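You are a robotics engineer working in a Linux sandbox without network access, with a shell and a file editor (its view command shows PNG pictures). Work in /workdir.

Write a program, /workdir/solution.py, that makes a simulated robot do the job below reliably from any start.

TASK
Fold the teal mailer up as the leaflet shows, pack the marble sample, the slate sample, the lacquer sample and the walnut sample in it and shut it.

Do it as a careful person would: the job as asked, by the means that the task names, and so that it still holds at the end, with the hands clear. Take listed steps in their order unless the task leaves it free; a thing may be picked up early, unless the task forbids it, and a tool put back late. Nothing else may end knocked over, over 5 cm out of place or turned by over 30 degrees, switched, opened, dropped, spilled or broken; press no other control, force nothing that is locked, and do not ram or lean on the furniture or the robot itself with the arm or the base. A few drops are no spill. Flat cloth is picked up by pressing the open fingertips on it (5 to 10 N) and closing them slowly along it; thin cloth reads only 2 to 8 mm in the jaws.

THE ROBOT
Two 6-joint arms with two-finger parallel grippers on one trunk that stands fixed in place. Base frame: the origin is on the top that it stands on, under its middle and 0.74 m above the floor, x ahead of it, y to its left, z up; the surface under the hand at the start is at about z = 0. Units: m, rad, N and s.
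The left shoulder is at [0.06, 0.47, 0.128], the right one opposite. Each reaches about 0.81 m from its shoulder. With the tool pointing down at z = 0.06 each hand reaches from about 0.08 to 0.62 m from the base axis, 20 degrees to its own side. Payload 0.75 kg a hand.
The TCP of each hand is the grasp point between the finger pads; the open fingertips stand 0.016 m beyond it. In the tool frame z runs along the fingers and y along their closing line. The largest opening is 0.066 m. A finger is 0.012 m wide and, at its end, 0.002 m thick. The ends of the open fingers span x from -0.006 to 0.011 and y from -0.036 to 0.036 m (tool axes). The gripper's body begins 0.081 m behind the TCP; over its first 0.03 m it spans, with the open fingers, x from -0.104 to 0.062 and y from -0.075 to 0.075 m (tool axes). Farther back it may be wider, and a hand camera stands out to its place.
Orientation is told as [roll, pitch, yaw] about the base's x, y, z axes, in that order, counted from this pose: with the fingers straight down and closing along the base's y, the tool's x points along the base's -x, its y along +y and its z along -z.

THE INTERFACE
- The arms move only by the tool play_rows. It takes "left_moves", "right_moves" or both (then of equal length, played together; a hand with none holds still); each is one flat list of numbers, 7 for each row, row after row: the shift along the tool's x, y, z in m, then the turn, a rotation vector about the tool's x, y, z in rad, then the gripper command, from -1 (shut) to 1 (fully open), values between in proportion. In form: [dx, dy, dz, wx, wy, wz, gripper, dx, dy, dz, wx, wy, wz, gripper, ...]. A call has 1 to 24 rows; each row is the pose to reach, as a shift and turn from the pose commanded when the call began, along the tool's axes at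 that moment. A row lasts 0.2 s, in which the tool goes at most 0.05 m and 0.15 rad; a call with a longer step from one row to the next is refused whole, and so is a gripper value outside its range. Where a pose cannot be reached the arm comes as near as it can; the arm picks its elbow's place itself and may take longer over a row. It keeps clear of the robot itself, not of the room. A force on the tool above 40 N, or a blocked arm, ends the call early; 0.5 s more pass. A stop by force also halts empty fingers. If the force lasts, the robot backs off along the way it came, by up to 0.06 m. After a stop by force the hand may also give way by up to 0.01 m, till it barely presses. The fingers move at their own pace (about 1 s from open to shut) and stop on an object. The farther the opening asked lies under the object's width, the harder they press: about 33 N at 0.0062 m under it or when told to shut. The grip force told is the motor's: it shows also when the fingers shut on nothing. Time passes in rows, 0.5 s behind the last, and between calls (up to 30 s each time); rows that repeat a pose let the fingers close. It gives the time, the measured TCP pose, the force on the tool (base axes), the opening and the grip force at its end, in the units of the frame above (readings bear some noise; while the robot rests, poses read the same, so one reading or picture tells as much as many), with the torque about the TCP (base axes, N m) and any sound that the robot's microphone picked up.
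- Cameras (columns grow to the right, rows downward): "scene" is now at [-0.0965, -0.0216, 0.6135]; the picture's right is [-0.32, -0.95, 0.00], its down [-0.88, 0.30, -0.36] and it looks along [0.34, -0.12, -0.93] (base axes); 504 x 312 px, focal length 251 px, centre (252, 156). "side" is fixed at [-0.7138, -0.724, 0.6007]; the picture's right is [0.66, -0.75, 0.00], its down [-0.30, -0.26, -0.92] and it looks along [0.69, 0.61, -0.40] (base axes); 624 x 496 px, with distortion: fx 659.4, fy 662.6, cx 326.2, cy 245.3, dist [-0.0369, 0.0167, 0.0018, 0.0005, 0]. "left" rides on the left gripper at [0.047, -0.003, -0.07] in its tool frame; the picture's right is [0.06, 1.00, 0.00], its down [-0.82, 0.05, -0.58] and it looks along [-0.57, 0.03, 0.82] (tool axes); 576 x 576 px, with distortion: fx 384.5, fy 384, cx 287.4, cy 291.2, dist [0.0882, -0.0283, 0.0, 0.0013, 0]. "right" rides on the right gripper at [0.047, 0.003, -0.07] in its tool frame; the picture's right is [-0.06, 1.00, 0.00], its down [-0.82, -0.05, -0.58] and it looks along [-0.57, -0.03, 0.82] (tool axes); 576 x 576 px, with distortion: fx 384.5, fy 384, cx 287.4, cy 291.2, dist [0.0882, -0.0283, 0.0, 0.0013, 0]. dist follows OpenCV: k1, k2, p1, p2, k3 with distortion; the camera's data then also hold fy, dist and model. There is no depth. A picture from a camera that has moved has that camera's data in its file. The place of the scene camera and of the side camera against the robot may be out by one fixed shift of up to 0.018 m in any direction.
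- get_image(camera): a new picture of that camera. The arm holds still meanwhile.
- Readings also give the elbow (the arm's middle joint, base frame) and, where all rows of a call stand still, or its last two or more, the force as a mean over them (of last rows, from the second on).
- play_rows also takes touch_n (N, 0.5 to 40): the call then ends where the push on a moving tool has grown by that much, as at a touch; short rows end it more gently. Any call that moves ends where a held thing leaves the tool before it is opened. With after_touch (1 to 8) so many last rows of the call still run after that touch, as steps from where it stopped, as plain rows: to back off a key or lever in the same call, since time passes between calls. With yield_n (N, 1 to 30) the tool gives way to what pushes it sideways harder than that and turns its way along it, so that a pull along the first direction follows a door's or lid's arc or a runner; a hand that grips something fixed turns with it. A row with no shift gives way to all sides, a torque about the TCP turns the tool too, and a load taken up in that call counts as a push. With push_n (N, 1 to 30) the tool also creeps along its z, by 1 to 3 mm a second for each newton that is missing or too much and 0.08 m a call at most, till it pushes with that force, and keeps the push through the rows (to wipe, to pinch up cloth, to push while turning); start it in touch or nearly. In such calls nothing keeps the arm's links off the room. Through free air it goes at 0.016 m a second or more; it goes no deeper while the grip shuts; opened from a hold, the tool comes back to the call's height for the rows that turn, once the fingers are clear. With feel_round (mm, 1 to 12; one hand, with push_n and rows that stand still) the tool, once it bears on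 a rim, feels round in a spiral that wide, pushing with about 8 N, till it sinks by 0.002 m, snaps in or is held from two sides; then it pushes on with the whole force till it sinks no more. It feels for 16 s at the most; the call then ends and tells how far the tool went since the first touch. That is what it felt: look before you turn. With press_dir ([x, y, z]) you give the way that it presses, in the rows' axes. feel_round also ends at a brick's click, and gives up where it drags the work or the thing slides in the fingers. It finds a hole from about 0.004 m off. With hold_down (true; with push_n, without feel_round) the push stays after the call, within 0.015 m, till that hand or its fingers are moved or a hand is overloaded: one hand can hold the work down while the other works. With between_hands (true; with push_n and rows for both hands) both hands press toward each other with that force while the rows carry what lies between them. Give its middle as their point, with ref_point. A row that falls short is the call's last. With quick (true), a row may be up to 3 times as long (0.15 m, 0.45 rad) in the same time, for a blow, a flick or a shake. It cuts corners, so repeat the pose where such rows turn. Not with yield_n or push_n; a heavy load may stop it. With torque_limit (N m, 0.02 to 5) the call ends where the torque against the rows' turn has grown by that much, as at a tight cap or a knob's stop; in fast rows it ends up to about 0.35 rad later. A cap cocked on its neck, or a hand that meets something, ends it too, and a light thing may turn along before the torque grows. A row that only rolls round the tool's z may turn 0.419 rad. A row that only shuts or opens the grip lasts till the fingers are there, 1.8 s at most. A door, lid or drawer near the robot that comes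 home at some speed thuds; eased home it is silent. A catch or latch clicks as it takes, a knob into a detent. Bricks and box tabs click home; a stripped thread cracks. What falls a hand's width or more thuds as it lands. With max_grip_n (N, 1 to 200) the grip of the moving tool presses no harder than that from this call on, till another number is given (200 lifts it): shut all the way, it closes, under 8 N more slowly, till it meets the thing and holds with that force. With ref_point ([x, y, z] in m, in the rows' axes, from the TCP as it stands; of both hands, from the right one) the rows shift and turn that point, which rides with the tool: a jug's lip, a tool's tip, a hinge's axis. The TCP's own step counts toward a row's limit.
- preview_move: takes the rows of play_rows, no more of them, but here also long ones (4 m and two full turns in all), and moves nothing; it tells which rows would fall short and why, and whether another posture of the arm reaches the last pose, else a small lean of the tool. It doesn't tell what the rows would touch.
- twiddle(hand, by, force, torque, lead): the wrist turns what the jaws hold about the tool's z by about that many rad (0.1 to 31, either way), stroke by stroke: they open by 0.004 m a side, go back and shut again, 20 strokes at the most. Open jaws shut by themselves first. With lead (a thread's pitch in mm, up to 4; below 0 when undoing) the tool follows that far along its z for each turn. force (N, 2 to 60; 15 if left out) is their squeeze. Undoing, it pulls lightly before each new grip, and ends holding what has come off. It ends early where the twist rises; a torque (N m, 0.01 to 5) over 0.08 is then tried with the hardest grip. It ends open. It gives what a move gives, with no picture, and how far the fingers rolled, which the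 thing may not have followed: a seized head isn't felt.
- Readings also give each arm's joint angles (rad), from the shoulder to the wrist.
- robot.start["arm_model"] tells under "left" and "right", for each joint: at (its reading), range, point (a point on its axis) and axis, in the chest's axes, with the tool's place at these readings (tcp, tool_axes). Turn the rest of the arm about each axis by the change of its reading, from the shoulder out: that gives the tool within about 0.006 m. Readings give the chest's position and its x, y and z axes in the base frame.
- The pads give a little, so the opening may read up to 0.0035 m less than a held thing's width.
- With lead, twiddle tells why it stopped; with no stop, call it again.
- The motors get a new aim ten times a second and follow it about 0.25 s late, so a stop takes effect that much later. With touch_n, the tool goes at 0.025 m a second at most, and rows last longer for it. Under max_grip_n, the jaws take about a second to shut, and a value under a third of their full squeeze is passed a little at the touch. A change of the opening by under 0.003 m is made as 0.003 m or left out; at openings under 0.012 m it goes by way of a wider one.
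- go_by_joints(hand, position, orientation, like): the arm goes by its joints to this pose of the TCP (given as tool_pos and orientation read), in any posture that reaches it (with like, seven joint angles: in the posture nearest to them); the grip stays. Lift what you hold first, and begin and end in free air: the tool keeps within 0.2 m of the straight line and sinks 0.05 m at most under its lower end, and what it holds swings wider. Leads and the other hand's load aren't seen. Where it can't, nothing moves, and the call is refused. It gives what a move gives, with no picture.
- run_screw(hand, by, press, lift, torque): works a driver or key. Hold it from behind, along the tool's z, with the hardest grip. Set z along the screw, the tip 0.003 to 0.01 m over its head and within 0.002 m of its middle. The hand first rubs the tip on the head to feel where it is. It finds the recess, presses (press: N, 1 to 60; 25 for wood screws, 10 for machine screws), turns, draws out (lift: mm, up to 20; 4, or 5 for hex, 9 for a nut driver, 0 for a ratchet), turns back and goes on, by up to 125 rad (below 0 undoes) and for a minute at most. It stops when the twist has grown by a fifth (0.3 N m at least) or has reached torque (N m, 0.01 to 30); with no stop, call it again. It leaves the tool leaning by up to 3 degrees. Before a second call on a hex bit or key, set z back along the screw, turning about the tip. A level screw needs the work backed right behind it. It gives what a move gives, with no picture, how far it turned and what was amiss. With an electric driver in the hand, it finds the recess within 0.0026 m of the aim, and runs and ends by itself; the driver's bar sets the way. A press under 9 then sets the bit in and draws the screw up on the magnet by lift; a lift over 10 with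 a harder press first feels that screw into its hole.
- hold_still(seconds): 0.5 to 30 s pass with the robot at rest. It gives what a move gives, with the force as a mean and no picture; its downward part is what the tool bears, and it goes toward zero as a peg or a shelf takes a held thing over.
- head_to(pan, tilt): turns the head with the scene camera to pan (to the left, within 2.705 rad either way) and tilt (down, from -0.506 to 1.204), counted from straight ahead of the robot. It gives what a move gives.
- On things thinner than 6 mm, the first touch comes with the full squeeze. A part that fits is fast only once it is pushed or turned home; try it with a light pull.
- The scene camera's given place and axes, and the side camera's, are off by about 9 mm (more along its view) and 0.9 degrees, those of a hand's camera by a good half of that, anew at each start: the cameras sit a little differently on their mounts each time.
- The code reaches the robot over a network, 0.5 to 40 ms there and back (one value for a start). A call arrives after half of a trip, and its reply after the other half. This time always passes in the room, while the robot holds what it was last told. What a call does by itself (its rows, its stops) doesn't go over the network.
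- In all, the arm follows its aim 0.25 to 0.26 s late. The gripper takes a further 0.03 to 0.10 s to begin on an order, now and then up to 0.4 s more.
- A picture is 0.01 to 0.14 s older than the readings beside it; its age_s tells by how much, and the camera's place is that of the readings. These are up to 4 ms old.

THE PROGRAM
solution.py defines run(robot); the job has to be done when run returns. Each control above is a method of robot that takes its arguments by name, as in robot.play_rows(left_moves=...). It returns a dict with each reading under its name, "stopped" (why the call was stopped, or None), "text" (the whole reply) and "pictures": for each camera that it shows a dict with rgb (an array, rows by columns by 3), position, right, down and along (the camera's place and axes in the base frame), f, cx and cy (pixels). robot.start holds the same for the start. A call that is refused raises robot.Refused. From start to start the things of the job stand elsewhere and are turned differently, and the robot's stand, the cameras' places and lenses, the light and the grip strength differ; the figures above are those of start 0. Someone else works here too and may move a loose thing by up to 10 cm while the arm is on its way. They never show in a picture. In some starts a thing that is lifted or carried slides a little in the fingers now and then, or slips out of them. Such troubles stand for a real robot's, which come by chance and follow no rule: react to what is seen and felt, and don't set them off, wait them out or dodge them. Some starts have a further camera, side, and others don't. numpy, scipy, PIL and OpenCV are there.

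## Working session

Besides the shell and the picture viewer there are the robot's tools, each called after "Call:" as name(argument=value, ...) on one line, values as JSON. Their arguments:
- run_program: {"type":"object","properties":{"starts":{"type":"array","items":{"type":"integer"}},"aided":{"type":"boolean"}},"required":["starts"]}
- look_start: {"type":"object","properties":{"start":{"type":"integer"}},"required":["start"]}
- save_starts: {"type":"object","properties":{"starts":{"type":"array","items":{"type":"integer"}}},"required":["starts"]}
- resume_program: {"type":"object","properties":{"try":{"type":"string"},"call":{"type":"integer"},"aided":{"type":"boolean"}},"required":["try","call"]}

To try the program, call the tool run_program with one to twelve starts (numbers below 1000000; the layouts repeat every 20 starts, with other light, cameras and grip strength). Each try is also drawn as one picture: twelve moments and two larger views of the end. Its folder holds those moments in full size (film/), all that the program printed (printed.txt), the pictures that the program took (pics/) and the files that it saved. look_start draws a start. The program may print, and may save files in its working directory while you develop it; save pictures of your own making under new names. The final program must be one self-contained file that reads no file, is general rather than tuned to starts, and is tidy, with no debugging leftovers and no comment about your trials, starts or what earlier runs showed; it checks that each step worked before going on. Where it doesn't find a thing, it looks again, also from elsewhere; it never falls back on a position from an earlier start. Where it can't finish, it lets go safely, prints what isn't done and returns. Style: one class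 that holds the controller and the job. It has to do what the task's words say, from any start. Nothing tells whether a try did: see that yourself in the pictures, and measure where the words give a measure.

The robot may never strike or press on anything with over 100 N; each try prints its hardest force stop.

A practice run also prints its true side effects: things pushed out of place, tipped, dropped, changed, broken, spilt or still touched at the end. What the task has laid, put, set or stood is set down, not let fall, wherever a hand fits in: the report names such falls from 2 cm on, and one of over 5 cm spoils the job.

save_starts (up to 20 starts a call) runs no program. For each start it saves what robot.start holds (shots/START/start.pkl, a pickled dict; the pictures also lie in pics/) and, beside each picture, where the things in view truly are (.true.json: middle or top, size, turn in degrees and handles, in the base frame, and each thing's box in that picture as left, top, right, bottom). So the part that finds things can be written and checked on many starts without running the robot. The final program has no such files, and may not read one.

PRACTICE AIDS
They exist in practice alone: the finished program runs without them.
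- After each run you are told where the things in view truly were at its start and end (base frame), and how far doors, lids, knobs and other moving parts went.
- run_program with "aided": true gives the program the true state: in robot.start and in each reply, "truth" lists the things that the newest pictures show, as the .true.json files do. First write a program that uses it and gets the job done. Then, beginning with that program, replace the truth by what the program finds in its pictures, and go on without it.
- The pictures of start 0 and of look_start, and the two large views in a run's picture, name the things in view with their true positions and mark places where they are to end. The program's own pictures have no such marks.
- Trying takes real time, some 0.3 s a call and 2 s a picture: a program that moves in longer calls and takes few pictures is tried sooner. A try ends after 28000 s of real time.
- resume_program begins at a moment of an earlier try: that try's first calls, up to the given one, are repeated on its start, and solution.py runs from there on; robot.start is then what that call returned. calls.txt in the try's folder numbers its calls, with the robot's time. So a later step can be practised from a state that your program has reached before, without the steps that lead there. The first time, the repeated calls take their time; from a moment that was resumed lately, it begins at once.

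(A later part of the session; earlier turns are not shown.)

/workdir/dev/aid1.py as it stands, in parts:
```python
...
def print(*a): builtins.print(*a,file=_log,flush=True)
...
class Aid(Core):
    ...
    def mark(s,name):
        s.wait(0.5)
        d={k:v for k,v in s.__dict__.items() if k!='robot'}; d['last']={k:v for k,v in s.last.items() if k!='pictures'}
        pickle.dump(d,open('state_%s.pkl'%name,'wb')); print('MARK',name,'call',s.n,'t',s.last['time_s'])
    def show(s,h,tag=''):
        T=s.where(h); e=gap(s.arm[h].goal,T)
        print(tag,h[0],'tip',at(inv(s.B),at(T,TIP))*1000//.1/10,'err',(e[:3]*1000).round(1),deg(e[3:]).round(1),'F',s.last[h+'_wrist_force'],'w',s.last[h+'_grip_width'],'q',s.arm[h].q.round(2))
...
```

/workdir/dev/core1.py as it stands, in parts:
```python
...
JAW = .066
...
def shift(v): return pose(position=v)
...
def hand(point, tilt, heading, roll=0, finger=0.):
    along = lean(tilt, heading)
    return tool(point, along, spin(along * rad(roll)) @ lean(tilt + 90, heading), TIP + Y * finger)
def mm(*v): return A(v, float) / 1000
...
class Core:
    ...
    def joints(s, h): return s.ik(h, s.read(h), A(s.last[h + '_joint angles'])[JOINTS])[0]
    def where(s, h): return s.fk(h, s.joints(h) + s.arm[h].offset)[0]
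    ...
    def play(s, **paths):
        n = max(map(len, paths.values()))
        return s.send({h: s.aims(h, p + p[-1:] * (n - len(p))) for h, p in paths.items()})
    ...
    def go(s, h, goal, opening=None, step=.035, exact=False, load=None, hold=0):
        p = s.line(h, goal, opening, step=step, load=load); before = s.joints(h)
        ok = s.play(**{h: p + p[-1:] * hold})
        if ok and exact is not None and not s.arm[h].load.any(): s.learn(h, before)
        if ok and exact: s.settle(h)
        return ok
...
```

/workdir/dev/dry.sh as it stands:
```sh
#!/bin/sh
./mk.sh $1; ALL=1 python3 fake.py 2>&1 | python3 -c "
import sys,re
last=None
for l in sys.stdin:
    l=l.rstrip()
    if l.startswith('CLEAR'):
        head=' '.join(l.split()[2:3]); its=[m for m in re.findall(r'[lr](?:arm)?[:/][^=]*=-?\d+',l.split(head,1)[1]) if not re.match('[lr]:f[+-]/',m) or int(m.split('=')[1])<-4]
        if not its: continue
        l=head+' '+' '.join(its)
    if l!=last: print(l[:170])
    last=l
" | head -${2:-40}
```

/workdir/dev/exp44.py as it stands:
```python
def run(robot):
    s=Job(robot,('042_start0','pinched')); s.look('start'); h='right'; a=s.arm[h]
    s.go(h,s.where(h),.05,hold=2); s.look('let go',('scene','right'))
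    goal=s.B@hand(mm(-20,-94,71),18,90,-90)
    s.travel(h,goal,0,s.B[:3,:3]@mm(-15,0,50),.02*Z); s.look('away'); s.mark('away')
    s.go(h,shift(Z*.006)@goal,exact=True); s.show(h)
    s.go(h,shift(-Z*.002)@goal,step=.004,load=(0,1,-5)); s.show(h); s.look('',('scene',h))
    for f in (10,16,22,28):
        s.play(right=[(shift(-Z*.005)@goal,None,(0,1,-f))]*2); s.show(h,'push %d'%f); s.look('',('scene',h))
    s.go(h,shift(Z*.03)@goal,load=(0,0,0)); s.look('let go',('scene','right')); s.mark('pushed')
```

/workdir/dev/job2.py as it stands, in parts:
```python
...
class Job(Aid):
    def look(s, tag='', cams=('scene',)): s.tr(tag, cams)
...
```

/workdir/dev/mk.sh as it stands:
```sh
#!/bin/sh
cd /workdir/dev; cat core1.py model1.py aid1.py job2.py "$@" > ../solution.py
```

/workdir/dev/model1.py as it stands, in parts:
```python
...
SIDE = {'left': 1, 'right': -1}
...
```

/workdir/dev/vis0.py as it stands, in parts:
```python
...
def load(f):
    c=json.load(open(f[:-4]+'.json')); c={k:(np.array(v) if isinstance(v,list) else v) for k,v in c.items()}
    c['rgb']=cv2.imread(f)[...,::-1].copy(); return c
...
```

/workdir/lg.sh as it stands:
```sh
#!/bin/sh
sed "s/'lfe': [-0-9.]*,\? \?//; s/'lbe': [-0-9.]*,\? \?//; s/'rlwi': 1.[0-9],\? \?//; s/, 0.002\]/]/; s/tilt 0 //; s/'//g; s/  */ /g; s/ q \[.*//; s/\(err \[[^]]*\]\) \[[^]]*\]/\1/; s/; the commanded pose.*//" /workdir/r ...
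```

Call:
resume_program(try="046_start0", call=243, aided=true)

```text
start 0: the program ran to its end; ended at 383 s after 64 calls; force stops 0; side effects: mailer front is still touched; mailer right side is still touched; mailer right inner is still touched; picture: runs/048_start0/film.png
truly, at the start (base frame, m): teal mailer middle [0.125, 0.146, 0.002], turned -92.0 degrees; marble sample middle [0.141, -0.23, 0.014], turned 179.0 degrees; teal mailer inside top [0.129, 0.146, 0.003], turned -92.0 degrees; slate sample middle [0.056, -0.318, 0.014], turned 179.0 degrees; lacquer sample middle [0.063, -0.225, 0.014], turned 173.0 degrees; walnut sample middle [0.134, -0.324, 0.014], turned 173.0 degrees; fingertip towel middle [0.454, 0.679, 0.019], its own corners [[0.475, 0.755, 0.003], [0.546, 0.674, 0.003], [0.334, 0.617, 0.003], [0.465, 0.736, 0.029]], 33% lying open; teal mailer left lid wing middle [0.315, 0.249, 0.002], turned to 0.0 degrees (shut 90.0, open 0.0); blue pyjama top middle [0.324, -0.4, 0.029], its own corners (two of the hem, then the upper outer ends) [[0.372, -0.42, 0.002], [0.306, -0.414, 0.001], [0.238, -0.42, 0.001], [0.389, -0.362, 0.001]], the middle of its top edge [0.269, -0.385, 0.022], 20% lying open; fingertip towel middle [0.28, 0.71, 0.023], its own corners [[0.336, 0.695, 0.003], [0.292, 0.608, 0.003], [0.227, 0.621, 0.003], [0.358, 0.745, 0.003]], 27% lying open; teal mailer left back ear middle [0.222, 0.265, 0.002], turned to 0.0 degrees (shut 90.0, open 0.0); teal mailer left inner wall middle [0.133, 0.345, 0.002], turned to 0.0 degrees (shut 90.0, open 0.0); teal mailer left wall top middle [0.132, 0.311, 0.002], turned to 0.0 degrees (shut 90.0, open 0.0); sample board middle [0.098, -0.274, 0.005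], turned 176.0 degrees; teal mailer left outer wall middle [0.13, 0.276, 0.002], turned to 0.0 degrees (shut 90.0, open 0.0); teal mailer tuck flap middle [0.397, 0.135, 0.002], turned to -0.0 degrees (shut 90.0, open 0.0)
truly, at the end (base frame, m): teal mailer middle [0.276, 0.192, 0.002], turned -89.0 degrees; marble sample middle [0.141, -0.23, 0.014], turned 179.0 degrees; slate sample middle [0.056, -0.318, 0.014], turned 179.0 degrees; lacquer sample middle [0.063, -0.225, 0.014], turned 173.0 degrees; walnut sample middle [0.134, -0.324, 0.014], turned 173.0 degrees; teal mailer right front ear middle [0.243, 0.096, 0.032], turned to 89.5 degrees (shut 90.0, open 0.0); teal mailer right inner wall middle [0.277, 0.109, 0.035], turned to 69.1 degrees (shut 90.0, open 0.0); teal mailer right outer wall middle [0.277, 0.093, 0.033], turned to 89.1 degrees (shut 90.0, open 0.0); teal mailer right wall top middle [0.277, 0.096, 0.064], turned to 93.5 degrees (shut 90.0, open 0.0); teal mailer front wall middle [0.214, 0.191, 0.033], turned to 90.4 degrees (shut 90.0, open 0.0); teal mailer right back ear middle [0.312, 0.097, 0.033], turned to 89.5 degrees (shut 90.0, open 0.0); teal mailer left front ear middle [0.206, 0.312, 0.032], turned to -15.6 degrees (shut 90.0, open 0.0); teal mailer left outer wall middle [0.274, 0.322, 0.002], turned to 0.4 degrees (shut 90.0, open 0.0); teal mailer right lid wing middle [0.342, 0.082, 0.126], turned to 1.4 degrees (shut 90.0, open 0.0); teal mailer back wall middle [0.339, 0.193, 0.033], turned to 87.5 degrees (shut 90.0, open 0.0); teal mailer left wall top middle [0.274, 0.357, 0.002], turned to 0.0 degrees (shut 90.0, open 0.0)
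truly, parts that move: teal mailer left lid wing turns from 90 (shut) to 0 (open) degrees: 0 at the start, 0 to 0.2 on the way, 0.2 at the end; teal mailer left back ear turns from 90 (shut) to 0 (open) degrees: 0 at the start, -16.2 to 0 on the way, -16.2 at the end; teal mailer left inner wall turns from 90 (shut) to 0 (open) degrees: 0 at the start, 0 to 0 on the way, 0 at the end; teal mailer left wall top turns from 90 (shut) to 0 (open) degrees: 0 at the start, 0 to 0 on the way, 0 at the end; teal mailer left outer wall turns from 90 (shut) to 0 (open) degrees: 0 at the start, 0 to 0.5 on the way, 0.4 at the end; teal mailer tuck flap turns from 90 (shut) to 0 (open) degrees: -0 at the start, -0 to -0 on the way, -0 at the end; teal mailer front wall turns from 90 (shut) to 0 (open) degrees: 90.1 at the start, 90.1 to 90.8 on the way, 90.4 at the end; teal mailer left front ear turns from 90 (shut) to 0 (open) degrees: -15.7 at the start, -15.7 to -15.6 on the way, -15.6 at the end
```

```bash
cd /workdir; ./lg.sh 048
```

```text
TR start t 317.9 [0.274, 0.188] 0.0 {fwa: 90.1, rbe: 86.6, bwa: 88.9, riwa: 24.9, }
TR raised t 340.2 [0.275, 0.191] 0.5 {riwa: 49.4, rwat: 10.4, fwa: 90.5, rowa: 70.1, rfe: 91.9, rbe: 87.6}
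TR released t 342.1 [0.275, 0.191] 0.5 {riwa: 28.7, fwa: 90.5, rwat: 1.3, rowa: 35.8, rfe: 91.9, rbe: 86.7, bwa: 87.8}
MARK half call 266 t 347.2
[45 2 26 4] r tip [ -20.8 -154.9 44.8] err [-0.7 2. -0.9] F [-0.4, -2.5, -2.3] w 0.0228
TR t 349.5 [0.275, 0.191] 0.5 {rwat: 1.3, riwa: 28.7, rowa: 48.3, fwa: 90.5, rfe: 91.9, rbe: 86.7, }
[70 4 28 4] r tip [ -20.4 -127.5 61.6] err [-0.4 1.8 -0. ] F [-1.5, -5.6, 0.2] w 0.0228
TR t 351.2 [0.275, 0.191] 0.5 {rwat: 1.3, riwa: 28.7, rowa: 71.9, fwa: 90.5, rfe: 91.9, rbe: 87.6, }
[90 10 30 4] r tip [ -20.3 -102.3 64.5] err [-0.2 0.4 -0.8] F [-2.3, -9.5, 2.7] w 0.0228
TR t 353.0 [0.275, 0.191] 0.5 {rwat: 4.3, riwa: 29.9, rowa: 90.4, rfe: 91.9, fwa: 90.4, rbe: 90.1, }
[90 45 35 4] r tip [-20.4 -94.6 60.2] err [-0.3 2.1 -1.4] F [-0.8, -7.5, 8.6] w 0.0234
TR t 354.9 [0.275, 0.191] 0.4 {rwat: 35.6, rowa: 90.5, rfe: 92.4, riwa: 44.8, fwa: 90.4, rbe: 92.2, }
[90 70 35 4] r tip [-20.5 -93.9 48.8] err [-0.5 0.9 -8.3] F [1.8, -1.3, 10.3] w 0.0243
TR t 356.7 [0.275, 0.191] 0.4 {rwat: 93.7, rowa: 88.3, rfe: 92.0, riwa: 37.0, rbe: 89.4, fwa: 90.4, }
[90 90 35 7] r tip [-20.5 -92.9 47.3] err [-0.4 -1.2 -4.6] F [-0.6, -7.6, 19.8] w 0.0246
TR t 358.9 [0.275, 0.191] 0.4 {rwat: 97.9, rowa: 88.6, rfe: 89.5, riwa: 35.1, rbe: 89.4, fwa: 90.4, }
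TR dwelt t 367.5 [0.275, 0.191] 0.3 {rwat: 97.8, rowa: 88.6, rfe: 89.5, riwa: 35.1, rbe: 89.4, fwa: 90.4, }
MARK corner call 288 t 368.5
[90 88 42 20] r tip [-24. -89. 34.4] err [-3.8 -1. -7.9] F [-1.5, -7.9, 2.3] w 0.0309
TR t 370.9 [0.275, 0.191] 0.3 {rfe: 89.5, rwat: 95.3, rowa: 88.5, riwa: 46.1, fwa: 90.4, rbe: 89.4, }
[90 85 55 38] r tip [-23.5 -83.3 25.5] err [-3.3 0.1 -7.7] F [-3.1, -12.5, 3.7] w 0.0336
TR t 373.2 [0.276, 0.192] 0.6 {rfe: 90.0, riwa: 48.6, rowa: 90.4, rwat: 96.7, fwa: 90.5, rbe: 90.0, bwa: 87.5}
[90 85 78 38] r tip [-24.3 -88.3 22.9] err [-4.1 1.4 -5.5] F [-3.3, -12.8, 3.4] w 0.0234
TR t 374.9 [0.276, 0.192] 0.7 {rfe: 90.0, riwa: 59.9, rowa: 90.4, rwat: 99.1, fwa: 90.5, rbe: 90.0, bwa: 87.5}
[90 90 90 38] r tip [-24.5 -90.1 23.2] err [-4.3 4.8 -3. ] F [-1.0, -4.9, 4.6] w 0.0213
TR t 376.7 [0.276, 0.192] 0.7 {rfe: 89.5, riwa: 64.6, rowa: 89.1, rwat: 96.9, fwa: 90.4, rbe: 89.5, bwa: 87.5}
pinched r tip [-24.5 -90.2 23.4] err [-4.4 4.7 -2.9] F [0.4, 5.3, 3.6] w 0.021
TR pinched t 378.2 [0.276, 0.192] 0.7 {rfe: 89.5, riwa: 65.7, rowa: 89.1, rwat: 96.0, fwa: 90.4, rbe: 89.5, bwa: 87.5}
MARK pinched call 304 t 379.3
TR t 382.8 [0.276, 0.192] 0.7 {rfe: 89.5, riwa: 69.1, rowa: 89.1, rwat: 93.5, fwa: 90.4, rbe: 89.5, bwa: 87.5}
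```

```bash
cd /workdir; ls runs/048_start0/pics/*right.png | tail -9 | tr '\n' ' '; python3 -c "
import cv2,numpy as np,glob
f=sorted(glob.glob('runs/048_start0/pics/*right.png'))
im=[cv2.imread(x) for x in (f[-7],f[-4],f[-1])]
im=[np.uint8(255*(x/255.)**.7) for x in im]
cv2.imwrite('pics/t.png',np.hstack(im))
"
```

```text
runs/048_start0/pics/326_right.png runs/048_start0/pics/329_right.png runs/048_start0/pics/332_right.png runs/048_start0/pics/336_right.png runs/048_start0/pics/339_right.png runs/048_start0/pics/342_right.png runs/048_start0/pics/345_right.png runs/048_start0/pics/348_right.png runs/048_start0/pics/352_right.png 
```

View /workdir/pics/t.png

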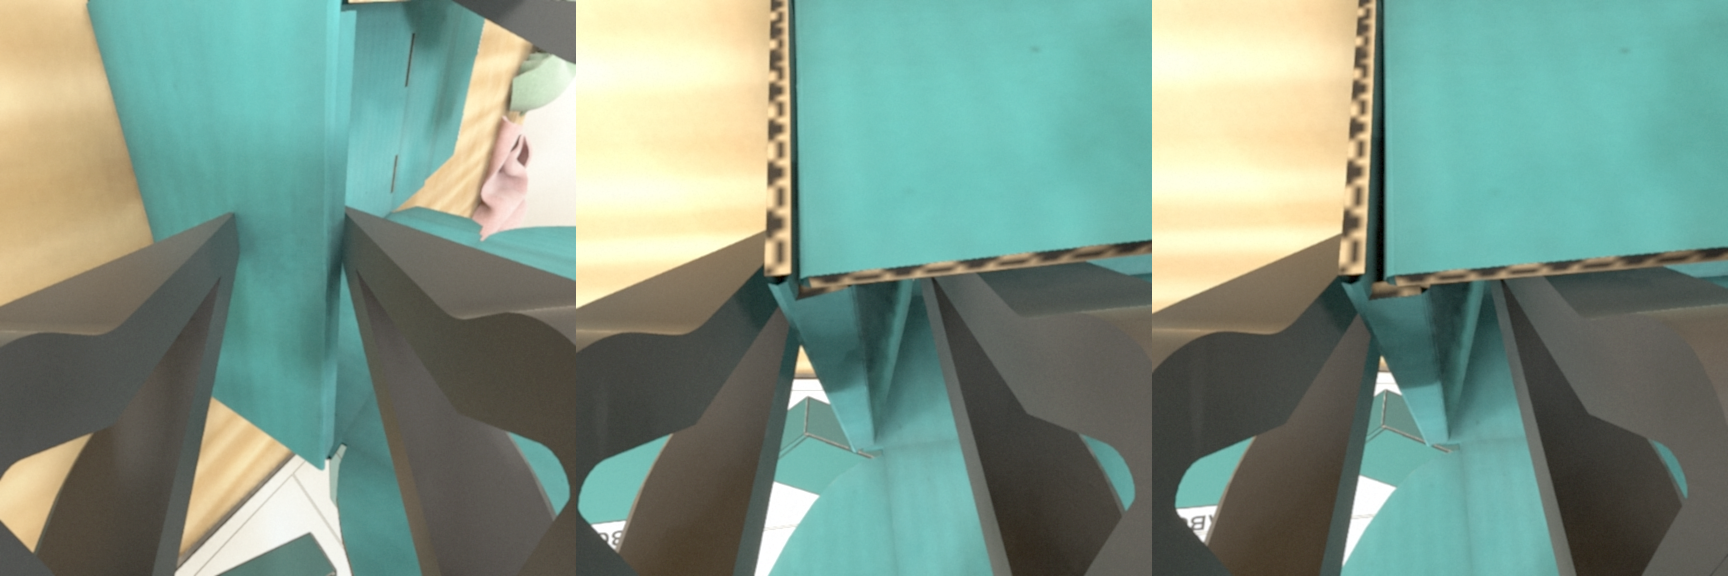

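```bash
cd /workdir/dev; cat > exp49.py <<'E'
def run(robot):
    s=Job(robot,('048_start0','pinched')); s.look('start'); h='right'; a=s.arm[h]
    a.q=s.joints(h); a.goal=s.where(h); G=a.goal
    for dz,f in ((.004,4),(.008,6),(.012,8)):
        s.play(right=[(shift(Z*dz)@G,None,(0,0,f))]*2); s.show(h,'lift %d'%f); s.look('',('scene',h))
    for dz,f in ((.008,0),(.006,-8),(.004,-14)):
        s.play(right=[(shift(Z*dz)@G,None,(0,0,f))]*2); s.show(h,'push %d'%f); s.look('',('scene',h))
    s.play(right=[(shift(Z*.008)@G,None,(0,0,0))]*2); s.mark('pushed')
    s.go('right',s.where(h),.05,hold=2); s.look('let go',('scene','right'))
E
./mk.sh exp49.py
```

```text
(no output)
```

Call:
resume_program(try="048_start0", call=304, aided=true)

```text
start 0: the program ran to its end; ended at 389 s after 24 calls; force stops 0; side effects: mailer front is still touched; picture: runs/049_start0/film.png
truly, at the start (base frame, m): teal mailer middle [0.125, 0.146, 0.002], turned -92.0 degrees; marble sample middle [0.141, -0.23, 0.014], turned 179.0 degrees; teal mailer inside top [0.129, 0.146, 0.003], turned -92.0 degrees; slate sample middle [0.056, -0.318, 0.014], turned 179.0 degrees; lacquer sample middle [0.063, -0.225, 0.014], turned 173.0 degrees; walnut sample middle [0.134, -0.324, 0.014], turned 173.0 degrees; fingertip towel middle [0.454, 0.679, 0.019], its own corners [[0.475, 0.755, 0.003], [0.546, 0.674, 0.003], [0.334, 0.617, 0.003], [0.465, 0.736, 0.029]], 33% lying open; teal mailer left lid wing middle [0.315, 0.249, 0.002], turned to 0.0 degrees (shut 90.0, open 0.0); blue pyjama top middle [0.324, -0.4, 0.029], its own corners (two of the hem, then the upper outer ends) [[0.372, -0.42, 0.002], [0.306, -0.414, 0.001], [0.238, -0.42, 0.001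], [0.389, -0.362, 0.001]], the middle of its top edge [0.269, -0.385, 0.022], 20% lying open; fingertip towel middle [0.28, 0.71, 0.023], its own corners [[0.336, 0.695, 0.003], [0.292, 0.608, 0.003], [0.227, 0.621, 0.003], [0.358, 0.745, 0.003]], 27% lying open; teal mailer left back ear middle [0.222, 0.265, 0.002], turned to 0.0 degrees (shut 90.0, open 0.0); teal mailer left inner wall middle [0.133, 0.345, 0.002], turned to 0.0 degrees (shut 90.0, open 0.0); teal mailer left wall top middle [0.132, 0.311, 0.002], turned to 0.0 degrees (shut 90.0, open 0.0); sample board middle [0.098, -0.274, 0.005], turned 176.0 degrees; teal mailer left outer wall middle [0.13, 0.276, 0.002], turned to 0.0 degrees (shut 90.0, open 0.0); teal mailer tuck flap middle [0.397, 0.135, 0.002], turned to -0.0 degrees (shut 90.0, open 0.0)
truly, at the end (base frame, m): teal mailer middle [0.276, 0.193, 0.002], turned -89.0 degrees; marble sample middle [0.141, -0.23, 0.014], turned 179.0 degrees; teal mailer inside top [0.28, 0.193, 0.003], turned -89.0 degrees; slate sample middle [0.056, -0.318, 0.014], turned 179.0 degrees; lacquer sample middle [0.063, -0.225, 0.014], turned 173.0 degrees; walnut sample middle [0.134, -0.324, 0.014], turned 173.0 degrees; teal mailer right front ear middle [0.244, 0.097, 0.032], turned to 89.6 degrees (shut 90.0, open 0.0); teal mailer right inner wall middle [0.277, 0.101, 0.035], turned to 101.8 degrees (shut 90.0, open 0.0); teal mailer right outer wall middle [0.277, 0.094, 0.033], turned to 89.7 degrees (shut 90.0, open 0.0); teal mailer right wall top middle [0.277, 0.098, 0.065], turned to 77.4 degrees (shut 90.0, open 0.0); teal mailer front wall middle [0.215, 0.192, 0.033], turned to 90.5 degrees (shut 90.0, open 0.0); teal mailer right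 back ear middle [0.313, 0.098, 0.033], turned to 89.5 degrees (shut 90.0, open 0.0); teal mailer left front ear middle [0.206, 0.313, 0.032], turned to -15.6 degrees (shut 90.0, open 0.0); teal mailer left outer wall middle [0.274, 0.323, 0.002], turned to 0.9 degrees (shut 90.0, open 0.0); teal mailer right lid wing middle [0.344, 0.083, 0.126], turned to 1.4 degrees (shut 90.0, open 0.0); teal mailer left wall top middle [0.274, 0.358, 0.003], turned to 0.0 degrees (shut 90.0, open 0.0)
truly, parts that move: teal mailer left lid wing turns from 90 (shut) to 0 (open) degrees: 0 at the start, 0 to 0.2 on the way, 0.2 at the end; teal mailer left back ear turns from 90 (shut) to 0 (open) degrees: 0 at the start, -16.2 to 0 on the way, -16.2 at the end; teal mailer left inner wall turns from 90 (shut) to 0 (open) degrees: 0 at the start, 0 to 0 on the way, 0 at the end; teal mailer left wall top turns from 90 (shut) to 0 (open) degrees: 0 at the start, 0 to 0 on the way, 0 at the end; teal mailer left outer wall turns from 90 (shut) to 0 (open) degrees: 0 at the start, 0 to 2.6 on the way, 0.9 at the end; teal mailer tuck flap turns from 90 (shut) to 0 (open) degrees: -0 at the start, -0 to -0 on the way, -0 at the end; teal mailer front wall turns from 90 (shut) to 0 (open) degrees: 90.1 at the start, 90.1 to 90.8 on the way, 90.5 at the end; teal mailer left front ear turns from 90 (shut) to 0 (open) degrees: -15.7 at the start, -15.7 to -15.6 on the way, -15.6 at the end
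```

```bash
cd /workdir; ./lg.sh 049
```

```text
TR start t 379.3 [0.276, 0.192] 0.7 {rfe: 89.5, riwa: 66.4, rowa: 89.1, rwat: 95.5, fwa: 90.4, rbe: 89.5, bwa: 87.5}
lift 4 r tip [-20.6 -94.3 27. ] err [ 3.7 -3.6 -0.5] F [-1.9, -8.0, 0.5] w 0.0084
TR t 381.0 [0.278, 0.194] 2.0 {rfe: 89.8, riwa: 110.1, rowa: 90.2, rwat: 69.9, fwa: 90.3, rbe: 89.8, }
lift 6 r tip [-25.5 -96.2 27.4] err [ 3. -3.9 -4.1] F [-2.5, -11.3, -9.0] w 0.0084
TR t 382.0 [0.277, 0.194] 1.6 {rfe: 89.6, riwa: 109.8, rowa: 90.0, rwat: 70.3, fwa: 90.3, rbe: 89.6, }
lift 8 r tip [-25.4 -95.1 33.2] err [ 1.8 -3. -2.3] F [-1.6, -10.0, -11.3] w 0.0084
TR t 382.9 [0.277, 0.193, 0.005] 1.2 tilt 2 {rfe: 89.6, riwa: 111.2, rowa: 90.0, rwat: 68.8, fwa: 90.4, rbe: 89.6, lowa: 2.6, }
push 0 r tip [-25.5 -96.1 28.7] err [ 1.2 -4.2 -2.8] F [1.1, 1.0, -0.4] w 0.0084
TR t 384.0 [0.276, 0.193] 0.9 tilt 1 {rfe: 89.6, riwa: 109.5, rowa: 90.0, rwat: 70.6, fwa: 90.5, rbe: 89.6, lowa: 1.3, }
push -8 r tip [-24.9 -96.2 26.6] err [ 0.6 -4.5 -2.8] F [1.7, 4.1, 13.6] w 0.0084
TR t 384.9 [0.276, 0.193] 0.7 {rfe: 89.6, riwa: 109.1, rowa: 90.0, rwat: 71.0, fwa: 90.5, rbe: 89.6, lowa: 0.9, }
push -14 r tip [-24.2 -95.9 26.5] err [ 0.7 -4.5 -0.9] F [0.6, -1.5, 22.2] w 0.0084
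TR t 385.9 [0.276, 0.193] 0.7 {rfe: 89.6, riwa: 108.9, rowa: 90.0, rwat: 71.2, fwa: 90.5, rbe: 89.6, lowa: 0.9, }
MARK pushed call 325 t 387.8
TR let go t 389.4 [0.276, 0.193] 0.7 {rfe: 89.6, riwa: 101.8, rowa: 89.7, rwat: 77.4, fwa: 90.5, rbe: 89.5, lowa: 0.9, }
```

```bash
cd /workdir/dev; sed -i "s/'042_start0','pinched'/'049_start0','pushed'/; s/mm(-20,-94,71)/mm(-20,-93.5,68)/; s/for f in (10,16,22,28)/for f in (10,18,26)/" exp44.py; cat >> exp44.py <<'E'
    s.go(h,s.B@hand(mm(0,-40,90),35,90,-90),JAW); s.look('inside',(h,))
E
./dry.sh exp44.py
```

```text
play<go:153 r:f+/front wall=-5
route right cost 0.13 trials 6 rows 13 ends [0.02  0.005]
MARK away call 329 t 395.0
MARK pushed call 336 t 401.09999999999997
play<go:153 r:rail/right lid wing=-11 r:rail/lid=-11 r:rail/tuck flap=-8
 time 402.2
```

Call:
resume_program(try="049_start0", call=325, aided=true)

```text
start 0: the program ran to its end; ended at 407 s after 30 calls; force stops 0; side effects: mailer front is still touched; mailer right dust is still touched; picture: runs/050_start0/film.png
truly, at the start (base frame, m): teal mailer middle [0.125, 0.146, 0.002], turned -92.0 degrees; marble sample middle [0.141, -0.23, 0.014], turned 179.0 degrees; teal mailer inside top [0.129, 0.146, 0.003], turned -92.0 degrees; slate sample middle [0.056, -0.318, 0.014], turned 179.0 degrees; lacquer sample middle [0.063, -0.225, 0.014], turned 173.0 degrees; walnut sample middle [0.134, -0.324, 0.014], turned 173.0 degrees; fingertip towel middle [0.454, 0.679, 0.019], its own corners [[0.475, 0.755, 0.003], [0.546, 0.674, 0.003], [0.334, 0.617, 0.003], [0.465, 0.736, 0.029]], 33% lying open; teal mailer left lid wing middle [0.315, 0.249, 0.002], turned to 0.0 degrees (shut 90.0, open 0.0); blue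 pyjama top middle [0.324, -0.4, 0.029], its own corners (two of the hem, then the upper outer ends) [[0.372, -0.42, 0.002], [0.306, -0.414, 0.001], [0.238, -0.42, 0.001], [0.389, -0.362, 0.001]], the middle of its top edge [0.269, -0.385, 0.022], 20% lying open; fingertip towel middle [0.28, 0.71, 0.023], its own corners [[0.336, 0.695, 0.003], [0.292, 0.608, 0.003], [0.227, 0.621, 0.003], [0.358, 0.745, 0.003]], 27% lying open; teal mailer left back ear middle [0.222, 0.265, 0.002], turned to 0.0 degrees (shut 90.0, open 0.0); teal mailer left inner wall middle [0.133, 0.345, 0.002], turned to 0.0 degrees (shut 90.0, open 0.0); teal mailer left wall top middle [0.132, 0.311, 0.002], turned to 0.0 degrees (shut 90.0, open 0.0); sample board middle [0.098, -0.274, 0.005], turned 176.0 degrees; teal mailer left outer wall middle [0.13, 0.276, 0.002], turned to 0.0 degrees (shut 90.0, open 0.0); teal mailer tuck flap middle [0.397, 0.135, 0.002], turned to -0.0 degrees (shut 90.0, open 0.0)
truly, at the end (base frame, m): teal mailer middle [0.276, 0.193, 0.002], turned -89.0 degrees; marble sample middle [0.141, -0.23, 0.014], turned 179.0 degrees; teal mailer inside top [0.28, 0.193, 0.003], turned -89.0 degrees; slate sample middle [0.056, -0.318, 0.014], turned 179.0 degrees; lacquer sample middle [0.063, -0.225, 0.014], turned 173.0 degrees; walnut sample middle [0.134, -0.324, 0.014], turned 173.0 degrees; teal mailer front wall middle [0.215, 0.192, 0.033], turned to 90.2 degrees (shut 90.0, open 0.0); teal mailer right wall top middle [0.277, 0.097, 0.065], turned to 80.5 degrees (shut 90.0, open 0.0); teal mailer left front ear middle [0.206, 0.313, 0.032], turned to -15.6 degrees (shut 90.0, open 0.0); teal mailer right outer wall middle [0.277, 0.094, 0.033],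 turned to 89.6 degrees (shut 90.0, open 0.0); teal mailer lid middle [0.347, 0.193, 0.124], turned to -3.9 degrees (shut 90.0, open 0.0); teal mailer right lid wing middle [0.349, 0.083, 0.125], turned to -1.5 degrees (shut 90.0, open 0.0); teal mailer left outer wall middle [0.275, 0.323, 0.002], turned to 0.8 degrees (shut 90.0, open 0.0); teal mailer back wall middle [0.339, 0.193, 0.033], turned to 87.6 degrees (shut 90.0, open 0.0); teal mailer left wall top middle [0.274, 0.357, 0.002], turned to 0.0 degrees (shut 90.0, open 0.0); teal mailer tuck flap middle [0.357, 0.194, 0.211], turned to -1.0 degrees (shut 90.0, open 0.0)
truly, parts that move: teal mailer left lid wing turns from 90 (shut) to 0 (open) degrees: 0 at the start, 0 to 0 on the way, 0 at the end; teal mailer left back ear turns from 90 (shut) to 0 (open) degrees: 0 at the start, -16.1 to 0 on the way, -16.1 at the end; teal mailer left inner wall turns from 90 (shut) to 0 (open) degrees: 0 at the start, 0 to 0 on the way, 0 at the end; teal mailer left wall top turns from 90 (shut) to 0 (open) degrees: 0 at the start, 0 to 0 on the way, 0 at the end; teal mailer left outer wall turns from 90 (shut) to 0 (open) degrees: 0 at the start, 0 to 2.6 on the way, 0.8 at the end; teal mailer tuck flap turns from 90 (shut) to 0 (open) degrees: -0 at the start, -1 to -0 on the way, -1 at the end; teal mailer right front ear turns from 90 (shut) to 0 (open) degrees: 89.5 at the start, 89.5 to 89.8 on the way, 89.6 at the end; teal mailer right inner wall turns from 90 (shut) to 0 (open) degrees: 66.4 at the start, 66.4 to 111.2 on the way, 98.7 at the end
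```

```bash
cd /workdir; ./lg.sh 050
```

```text
TR start t 387.8 [0.276, 0.193] 0.7 {rfe: 89.6, riwa: 108.8, rowa: 89.9, rwat: 71.3, fwa: 90.5, lowa: 0.9, bwa: 87.0, }
TR let go t 389.4 [0.276, 0.193] 0.7 {rfe: 89.6, riwa: 101.8, rowa: 89.7, rwat: 77.4, fwa: 90.5, lowa: 0.9, bwa: 87.0, }
TR away t 395.4 [0.276, 0.193] 0.7 {rwat: 78.4, fwa: 90.4, riwa: 100.8, rowa: 89.7, rfe: 89.6, lowa: 0.9, l: 0.9}
MARK away call 333 t 396.4
 r tip [-19.1 -92.3 75. ] err [0.7 1.1 1. ] F [1.4, 1.6, -1.9] w 0.0
 r tip [-20.1 -96.6 64.3] err [-0.2 -2.9 -1.6] F [-0.2, 1.3, 3.7] w 0.0
TR t 400.4 [0.276, 0.193] 0.7 {rwat: 80.0, riwa: 99.3, rowa: 89.7, rfe: 89.6, fwa: 90.3, lowa: 0.8, l: 0.9, bwa: 87.0}
 SOUND 401.3 heard: click, click
push 10 r tip [-19.8 -96.1 64. ] err [ 0.1 -2.5 1.1] F [-1.5, -2.1, 13.2] w 0.0
TR t 401.3 [0.276, 0.193] 0.7 {rwat: 80.4, riwa: 98.8, rowa: 90.3, fwa: 90.2, lowa: 0.8, l: 0.9, bwa: 87.9}
push 18 r tip [-19.7 -96.6 63.9] err [ 0.2 -3. 1. ] F [-1.4, -2.6, 19.2] w 0.0
TR t 402.3 [0.276, 0.193] 0.7 {rwat: 80.5, riwa: 98.8, rowa: 89.6, fwa: 90.2, lowa: 0.8, l: 0.9, bwa: 88.0}
push 26 r tip [-19.6 -96.7 63.8] err [ 0.3 -3.1 0.9] F [-0.2, 4.2, 29.2] w 0.0
TR t 403.2 [0.276, 0.193] 0.7 {rwat: 80.5, riwa: 98.8, rowa: 89.6, fwa: 90.2, lowa: 0.8, l: 0.9, bwa: 88.0}
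TR let go t 404.4 [0.276, 0.193] 0.7 {rwat: 80.5, fwa: 90.2, riwa: 98.7, rowa: 89.6, lowa: 0.8, l: 0.9, bwa: 88.0, rbe: 89.5}
MARK pushed call 353 t 405.4
TR inside t 406.5 [0.276, 0.193] 0.7 {fwa: 90.2, rwat: 80.5, rowa: 89.6, l: -3.9, rlwi: -1.5, lowa: 0.8, bwa: 87.6, tf: -1.0}
```

```bash
cd /workdir
python3 - <<'E'
import json,glob,numpy as np
for k in range(20):
    T={}
    for f in glob.glob(f'shots/{k}/pics/*.true.json'):
        d=json.load(open(f)); d=d if isinstance(d,list) else d.get('things',d)
        for t in d: T[t['name']]=t
    g=lambda n:(lambda t:'%s(%.2f,%.2f,%d)'%(n[0],t['centre'][0],t['centre'][1],t['yaw']) if t else n[0]+'?')(T.get(n))
    print(k,g('teal mailer'),g('sample board'),*[g(n+' sample') for n in('marble','slate','lacquer','walnut')],[n for n in T if 'mailer' not in n and 'sample' not in n and 'towel' not in n])
E
```

```text
0 t(0.12,0.15,-92) s(0.10,-0.27,176) m(0.14,-0.23,179) s(0.06,-0.32,179) l(0.06,-0.23,173) w(0.13,-0.32,173) ['blue pyjama top']
1 t(0.07,0.18,-85) s(0.08,-0.16,-95) m(0.04,-0.12,-92) s(0.13,-0.20,-92) l(0.03,-0.19,-98) w(0.13,-0.12,-98) ['blue pyjama top']
2 t(0.10,0.17,-103) s(0.22,-0.17,-176) m(0.26,-0.12,-173) s(0.19,-0.22,-173) l(0.18,-0.12,-179) w(0.27,-0.21,-179) ['blue pyjama top']
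3 t(0.12,0.16,-106) s? m(0.15,-0.23,0) s(0.23,-0.14,0) l(0.23,-0.23,-6) w(0.15,-0.14,-6) ['blue pyjama top']
4 t(0.05,0.18,-113) s(0.18,-0.16,171) m(0.23,-0.12,174) s(0.14,-0.20,174) l(0.15,-0.11,168) w(0.21,-0.21,168) ['blue pyjama top']
5 t(0.04,0.18,-72) s(0.20,-0.17,6) m(0.16,-0.22,9) s(0.23,-0.12,9) l(0.24,-0.21,3) w(0.15,-0.13,3) ['blue pyjama top']
6 t(0.12,0.17,-118) s? m(0.07,-0.13,-96) s(0.15,-0.22,-96) l(0.06,-0.21,-102) w(0.17,-0.14,-102) ['blue pyjama top']
7 t(0.05,0.17,-107) s(0.09,-0.16,-82) m(0.04,-0.13,-79) s(0.15,-0.20,-79) l(0.05,-0.21,-85) w(0.14,-0.12,-85) ['blue pyjama top']
8 t(0.07,0.16,-90) s? m(0.12,-0.21,163) s(0.02,-0.27,163) l(0.05,-0.18,157) w(0.09,-0.30,157) ['blue pyjama top']
9 t(0.11,0.17,-79) s? m(0.09,-0.13,-77) s(0.20,-0.19,-77) l(0.10,-0.21,-83) w(0.18,-0.12,-83) ['blue pyjama top']
10 t(0.13,0.15,-103) s? m(0.12,-0.17,-155) s(0.09,-0.29,-155) l(0.05,-0.20,-161) w(0.16,-0.26,-161) ['blue pyjama top']
11 t(0.13,0.18,-106) s(0.12,-0.26,-23) m(0.07,-0.29,-20) s(0.17,-0.23,-20) l(0.14,-0.32,-26) w(0.10,-0.20,-26) ['blue pyjama top']
12 t(0.11,0.16,-88) s? m(0.04,-0.34,21) s(0.08,-0.22,21) l(0.11,-0.31,15) w(0.01,-0.25,15) ['blue pyjama top']
13 t(0.14,0.15,-106) s? m(0.07,-0.23,-120) s(0.10,-0.34,-120) l(0.03,-0.29,-126) w(0.15,-0.28,-126) []
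14 t(0.10,0.17,-92) s(0.11,-0.23,-154) m(0.12,-0.17,-151) s(0.09,-0.29,-151) l(0.05,-0.20,-157) w(0.16,-0.25,-157) ['blue pyjama top']
15 t(0.11,0.18,-117) s? m(0.00,-0.22,-75) s(0.11,-0.28,-75) l(0.02,-0.30,-81) w(0.09,-0.20,-81) ['blue pyjama top']
16 t(0.15,0.15,-102) s(0.07,-0.29,-6) m(0.03,-0.33,-3) s(0.12,-0.24,-3) l(0.11,-0.34,-9) w(0.04,-0.24,-9) ['blue pyjama top']
17 t(0.04,0.18,-109) s(0.07,-0.25,126) m(0.13,-0.25,129) s(0.01,-0.25,129) l(0.08,-0.19,123) w(0.05,-0.31,123) ['blue pyjama top']
18 t(0.11,0.18,-77) s(0.21,-0.18,102) m(0.26,-0.21,105) s(0.15,-0.15,105) l(0.25,-0.13,99) w(0.17,-0.23,99) ['blue pyjama top']
19 t(0.13,0.18,-57) s? m(0.16,-0.22,145) s(0.04,-0.24,145) l(0.10,-0.17,139) w(0.10,-0.29,139) ['blue pyjama top']
```

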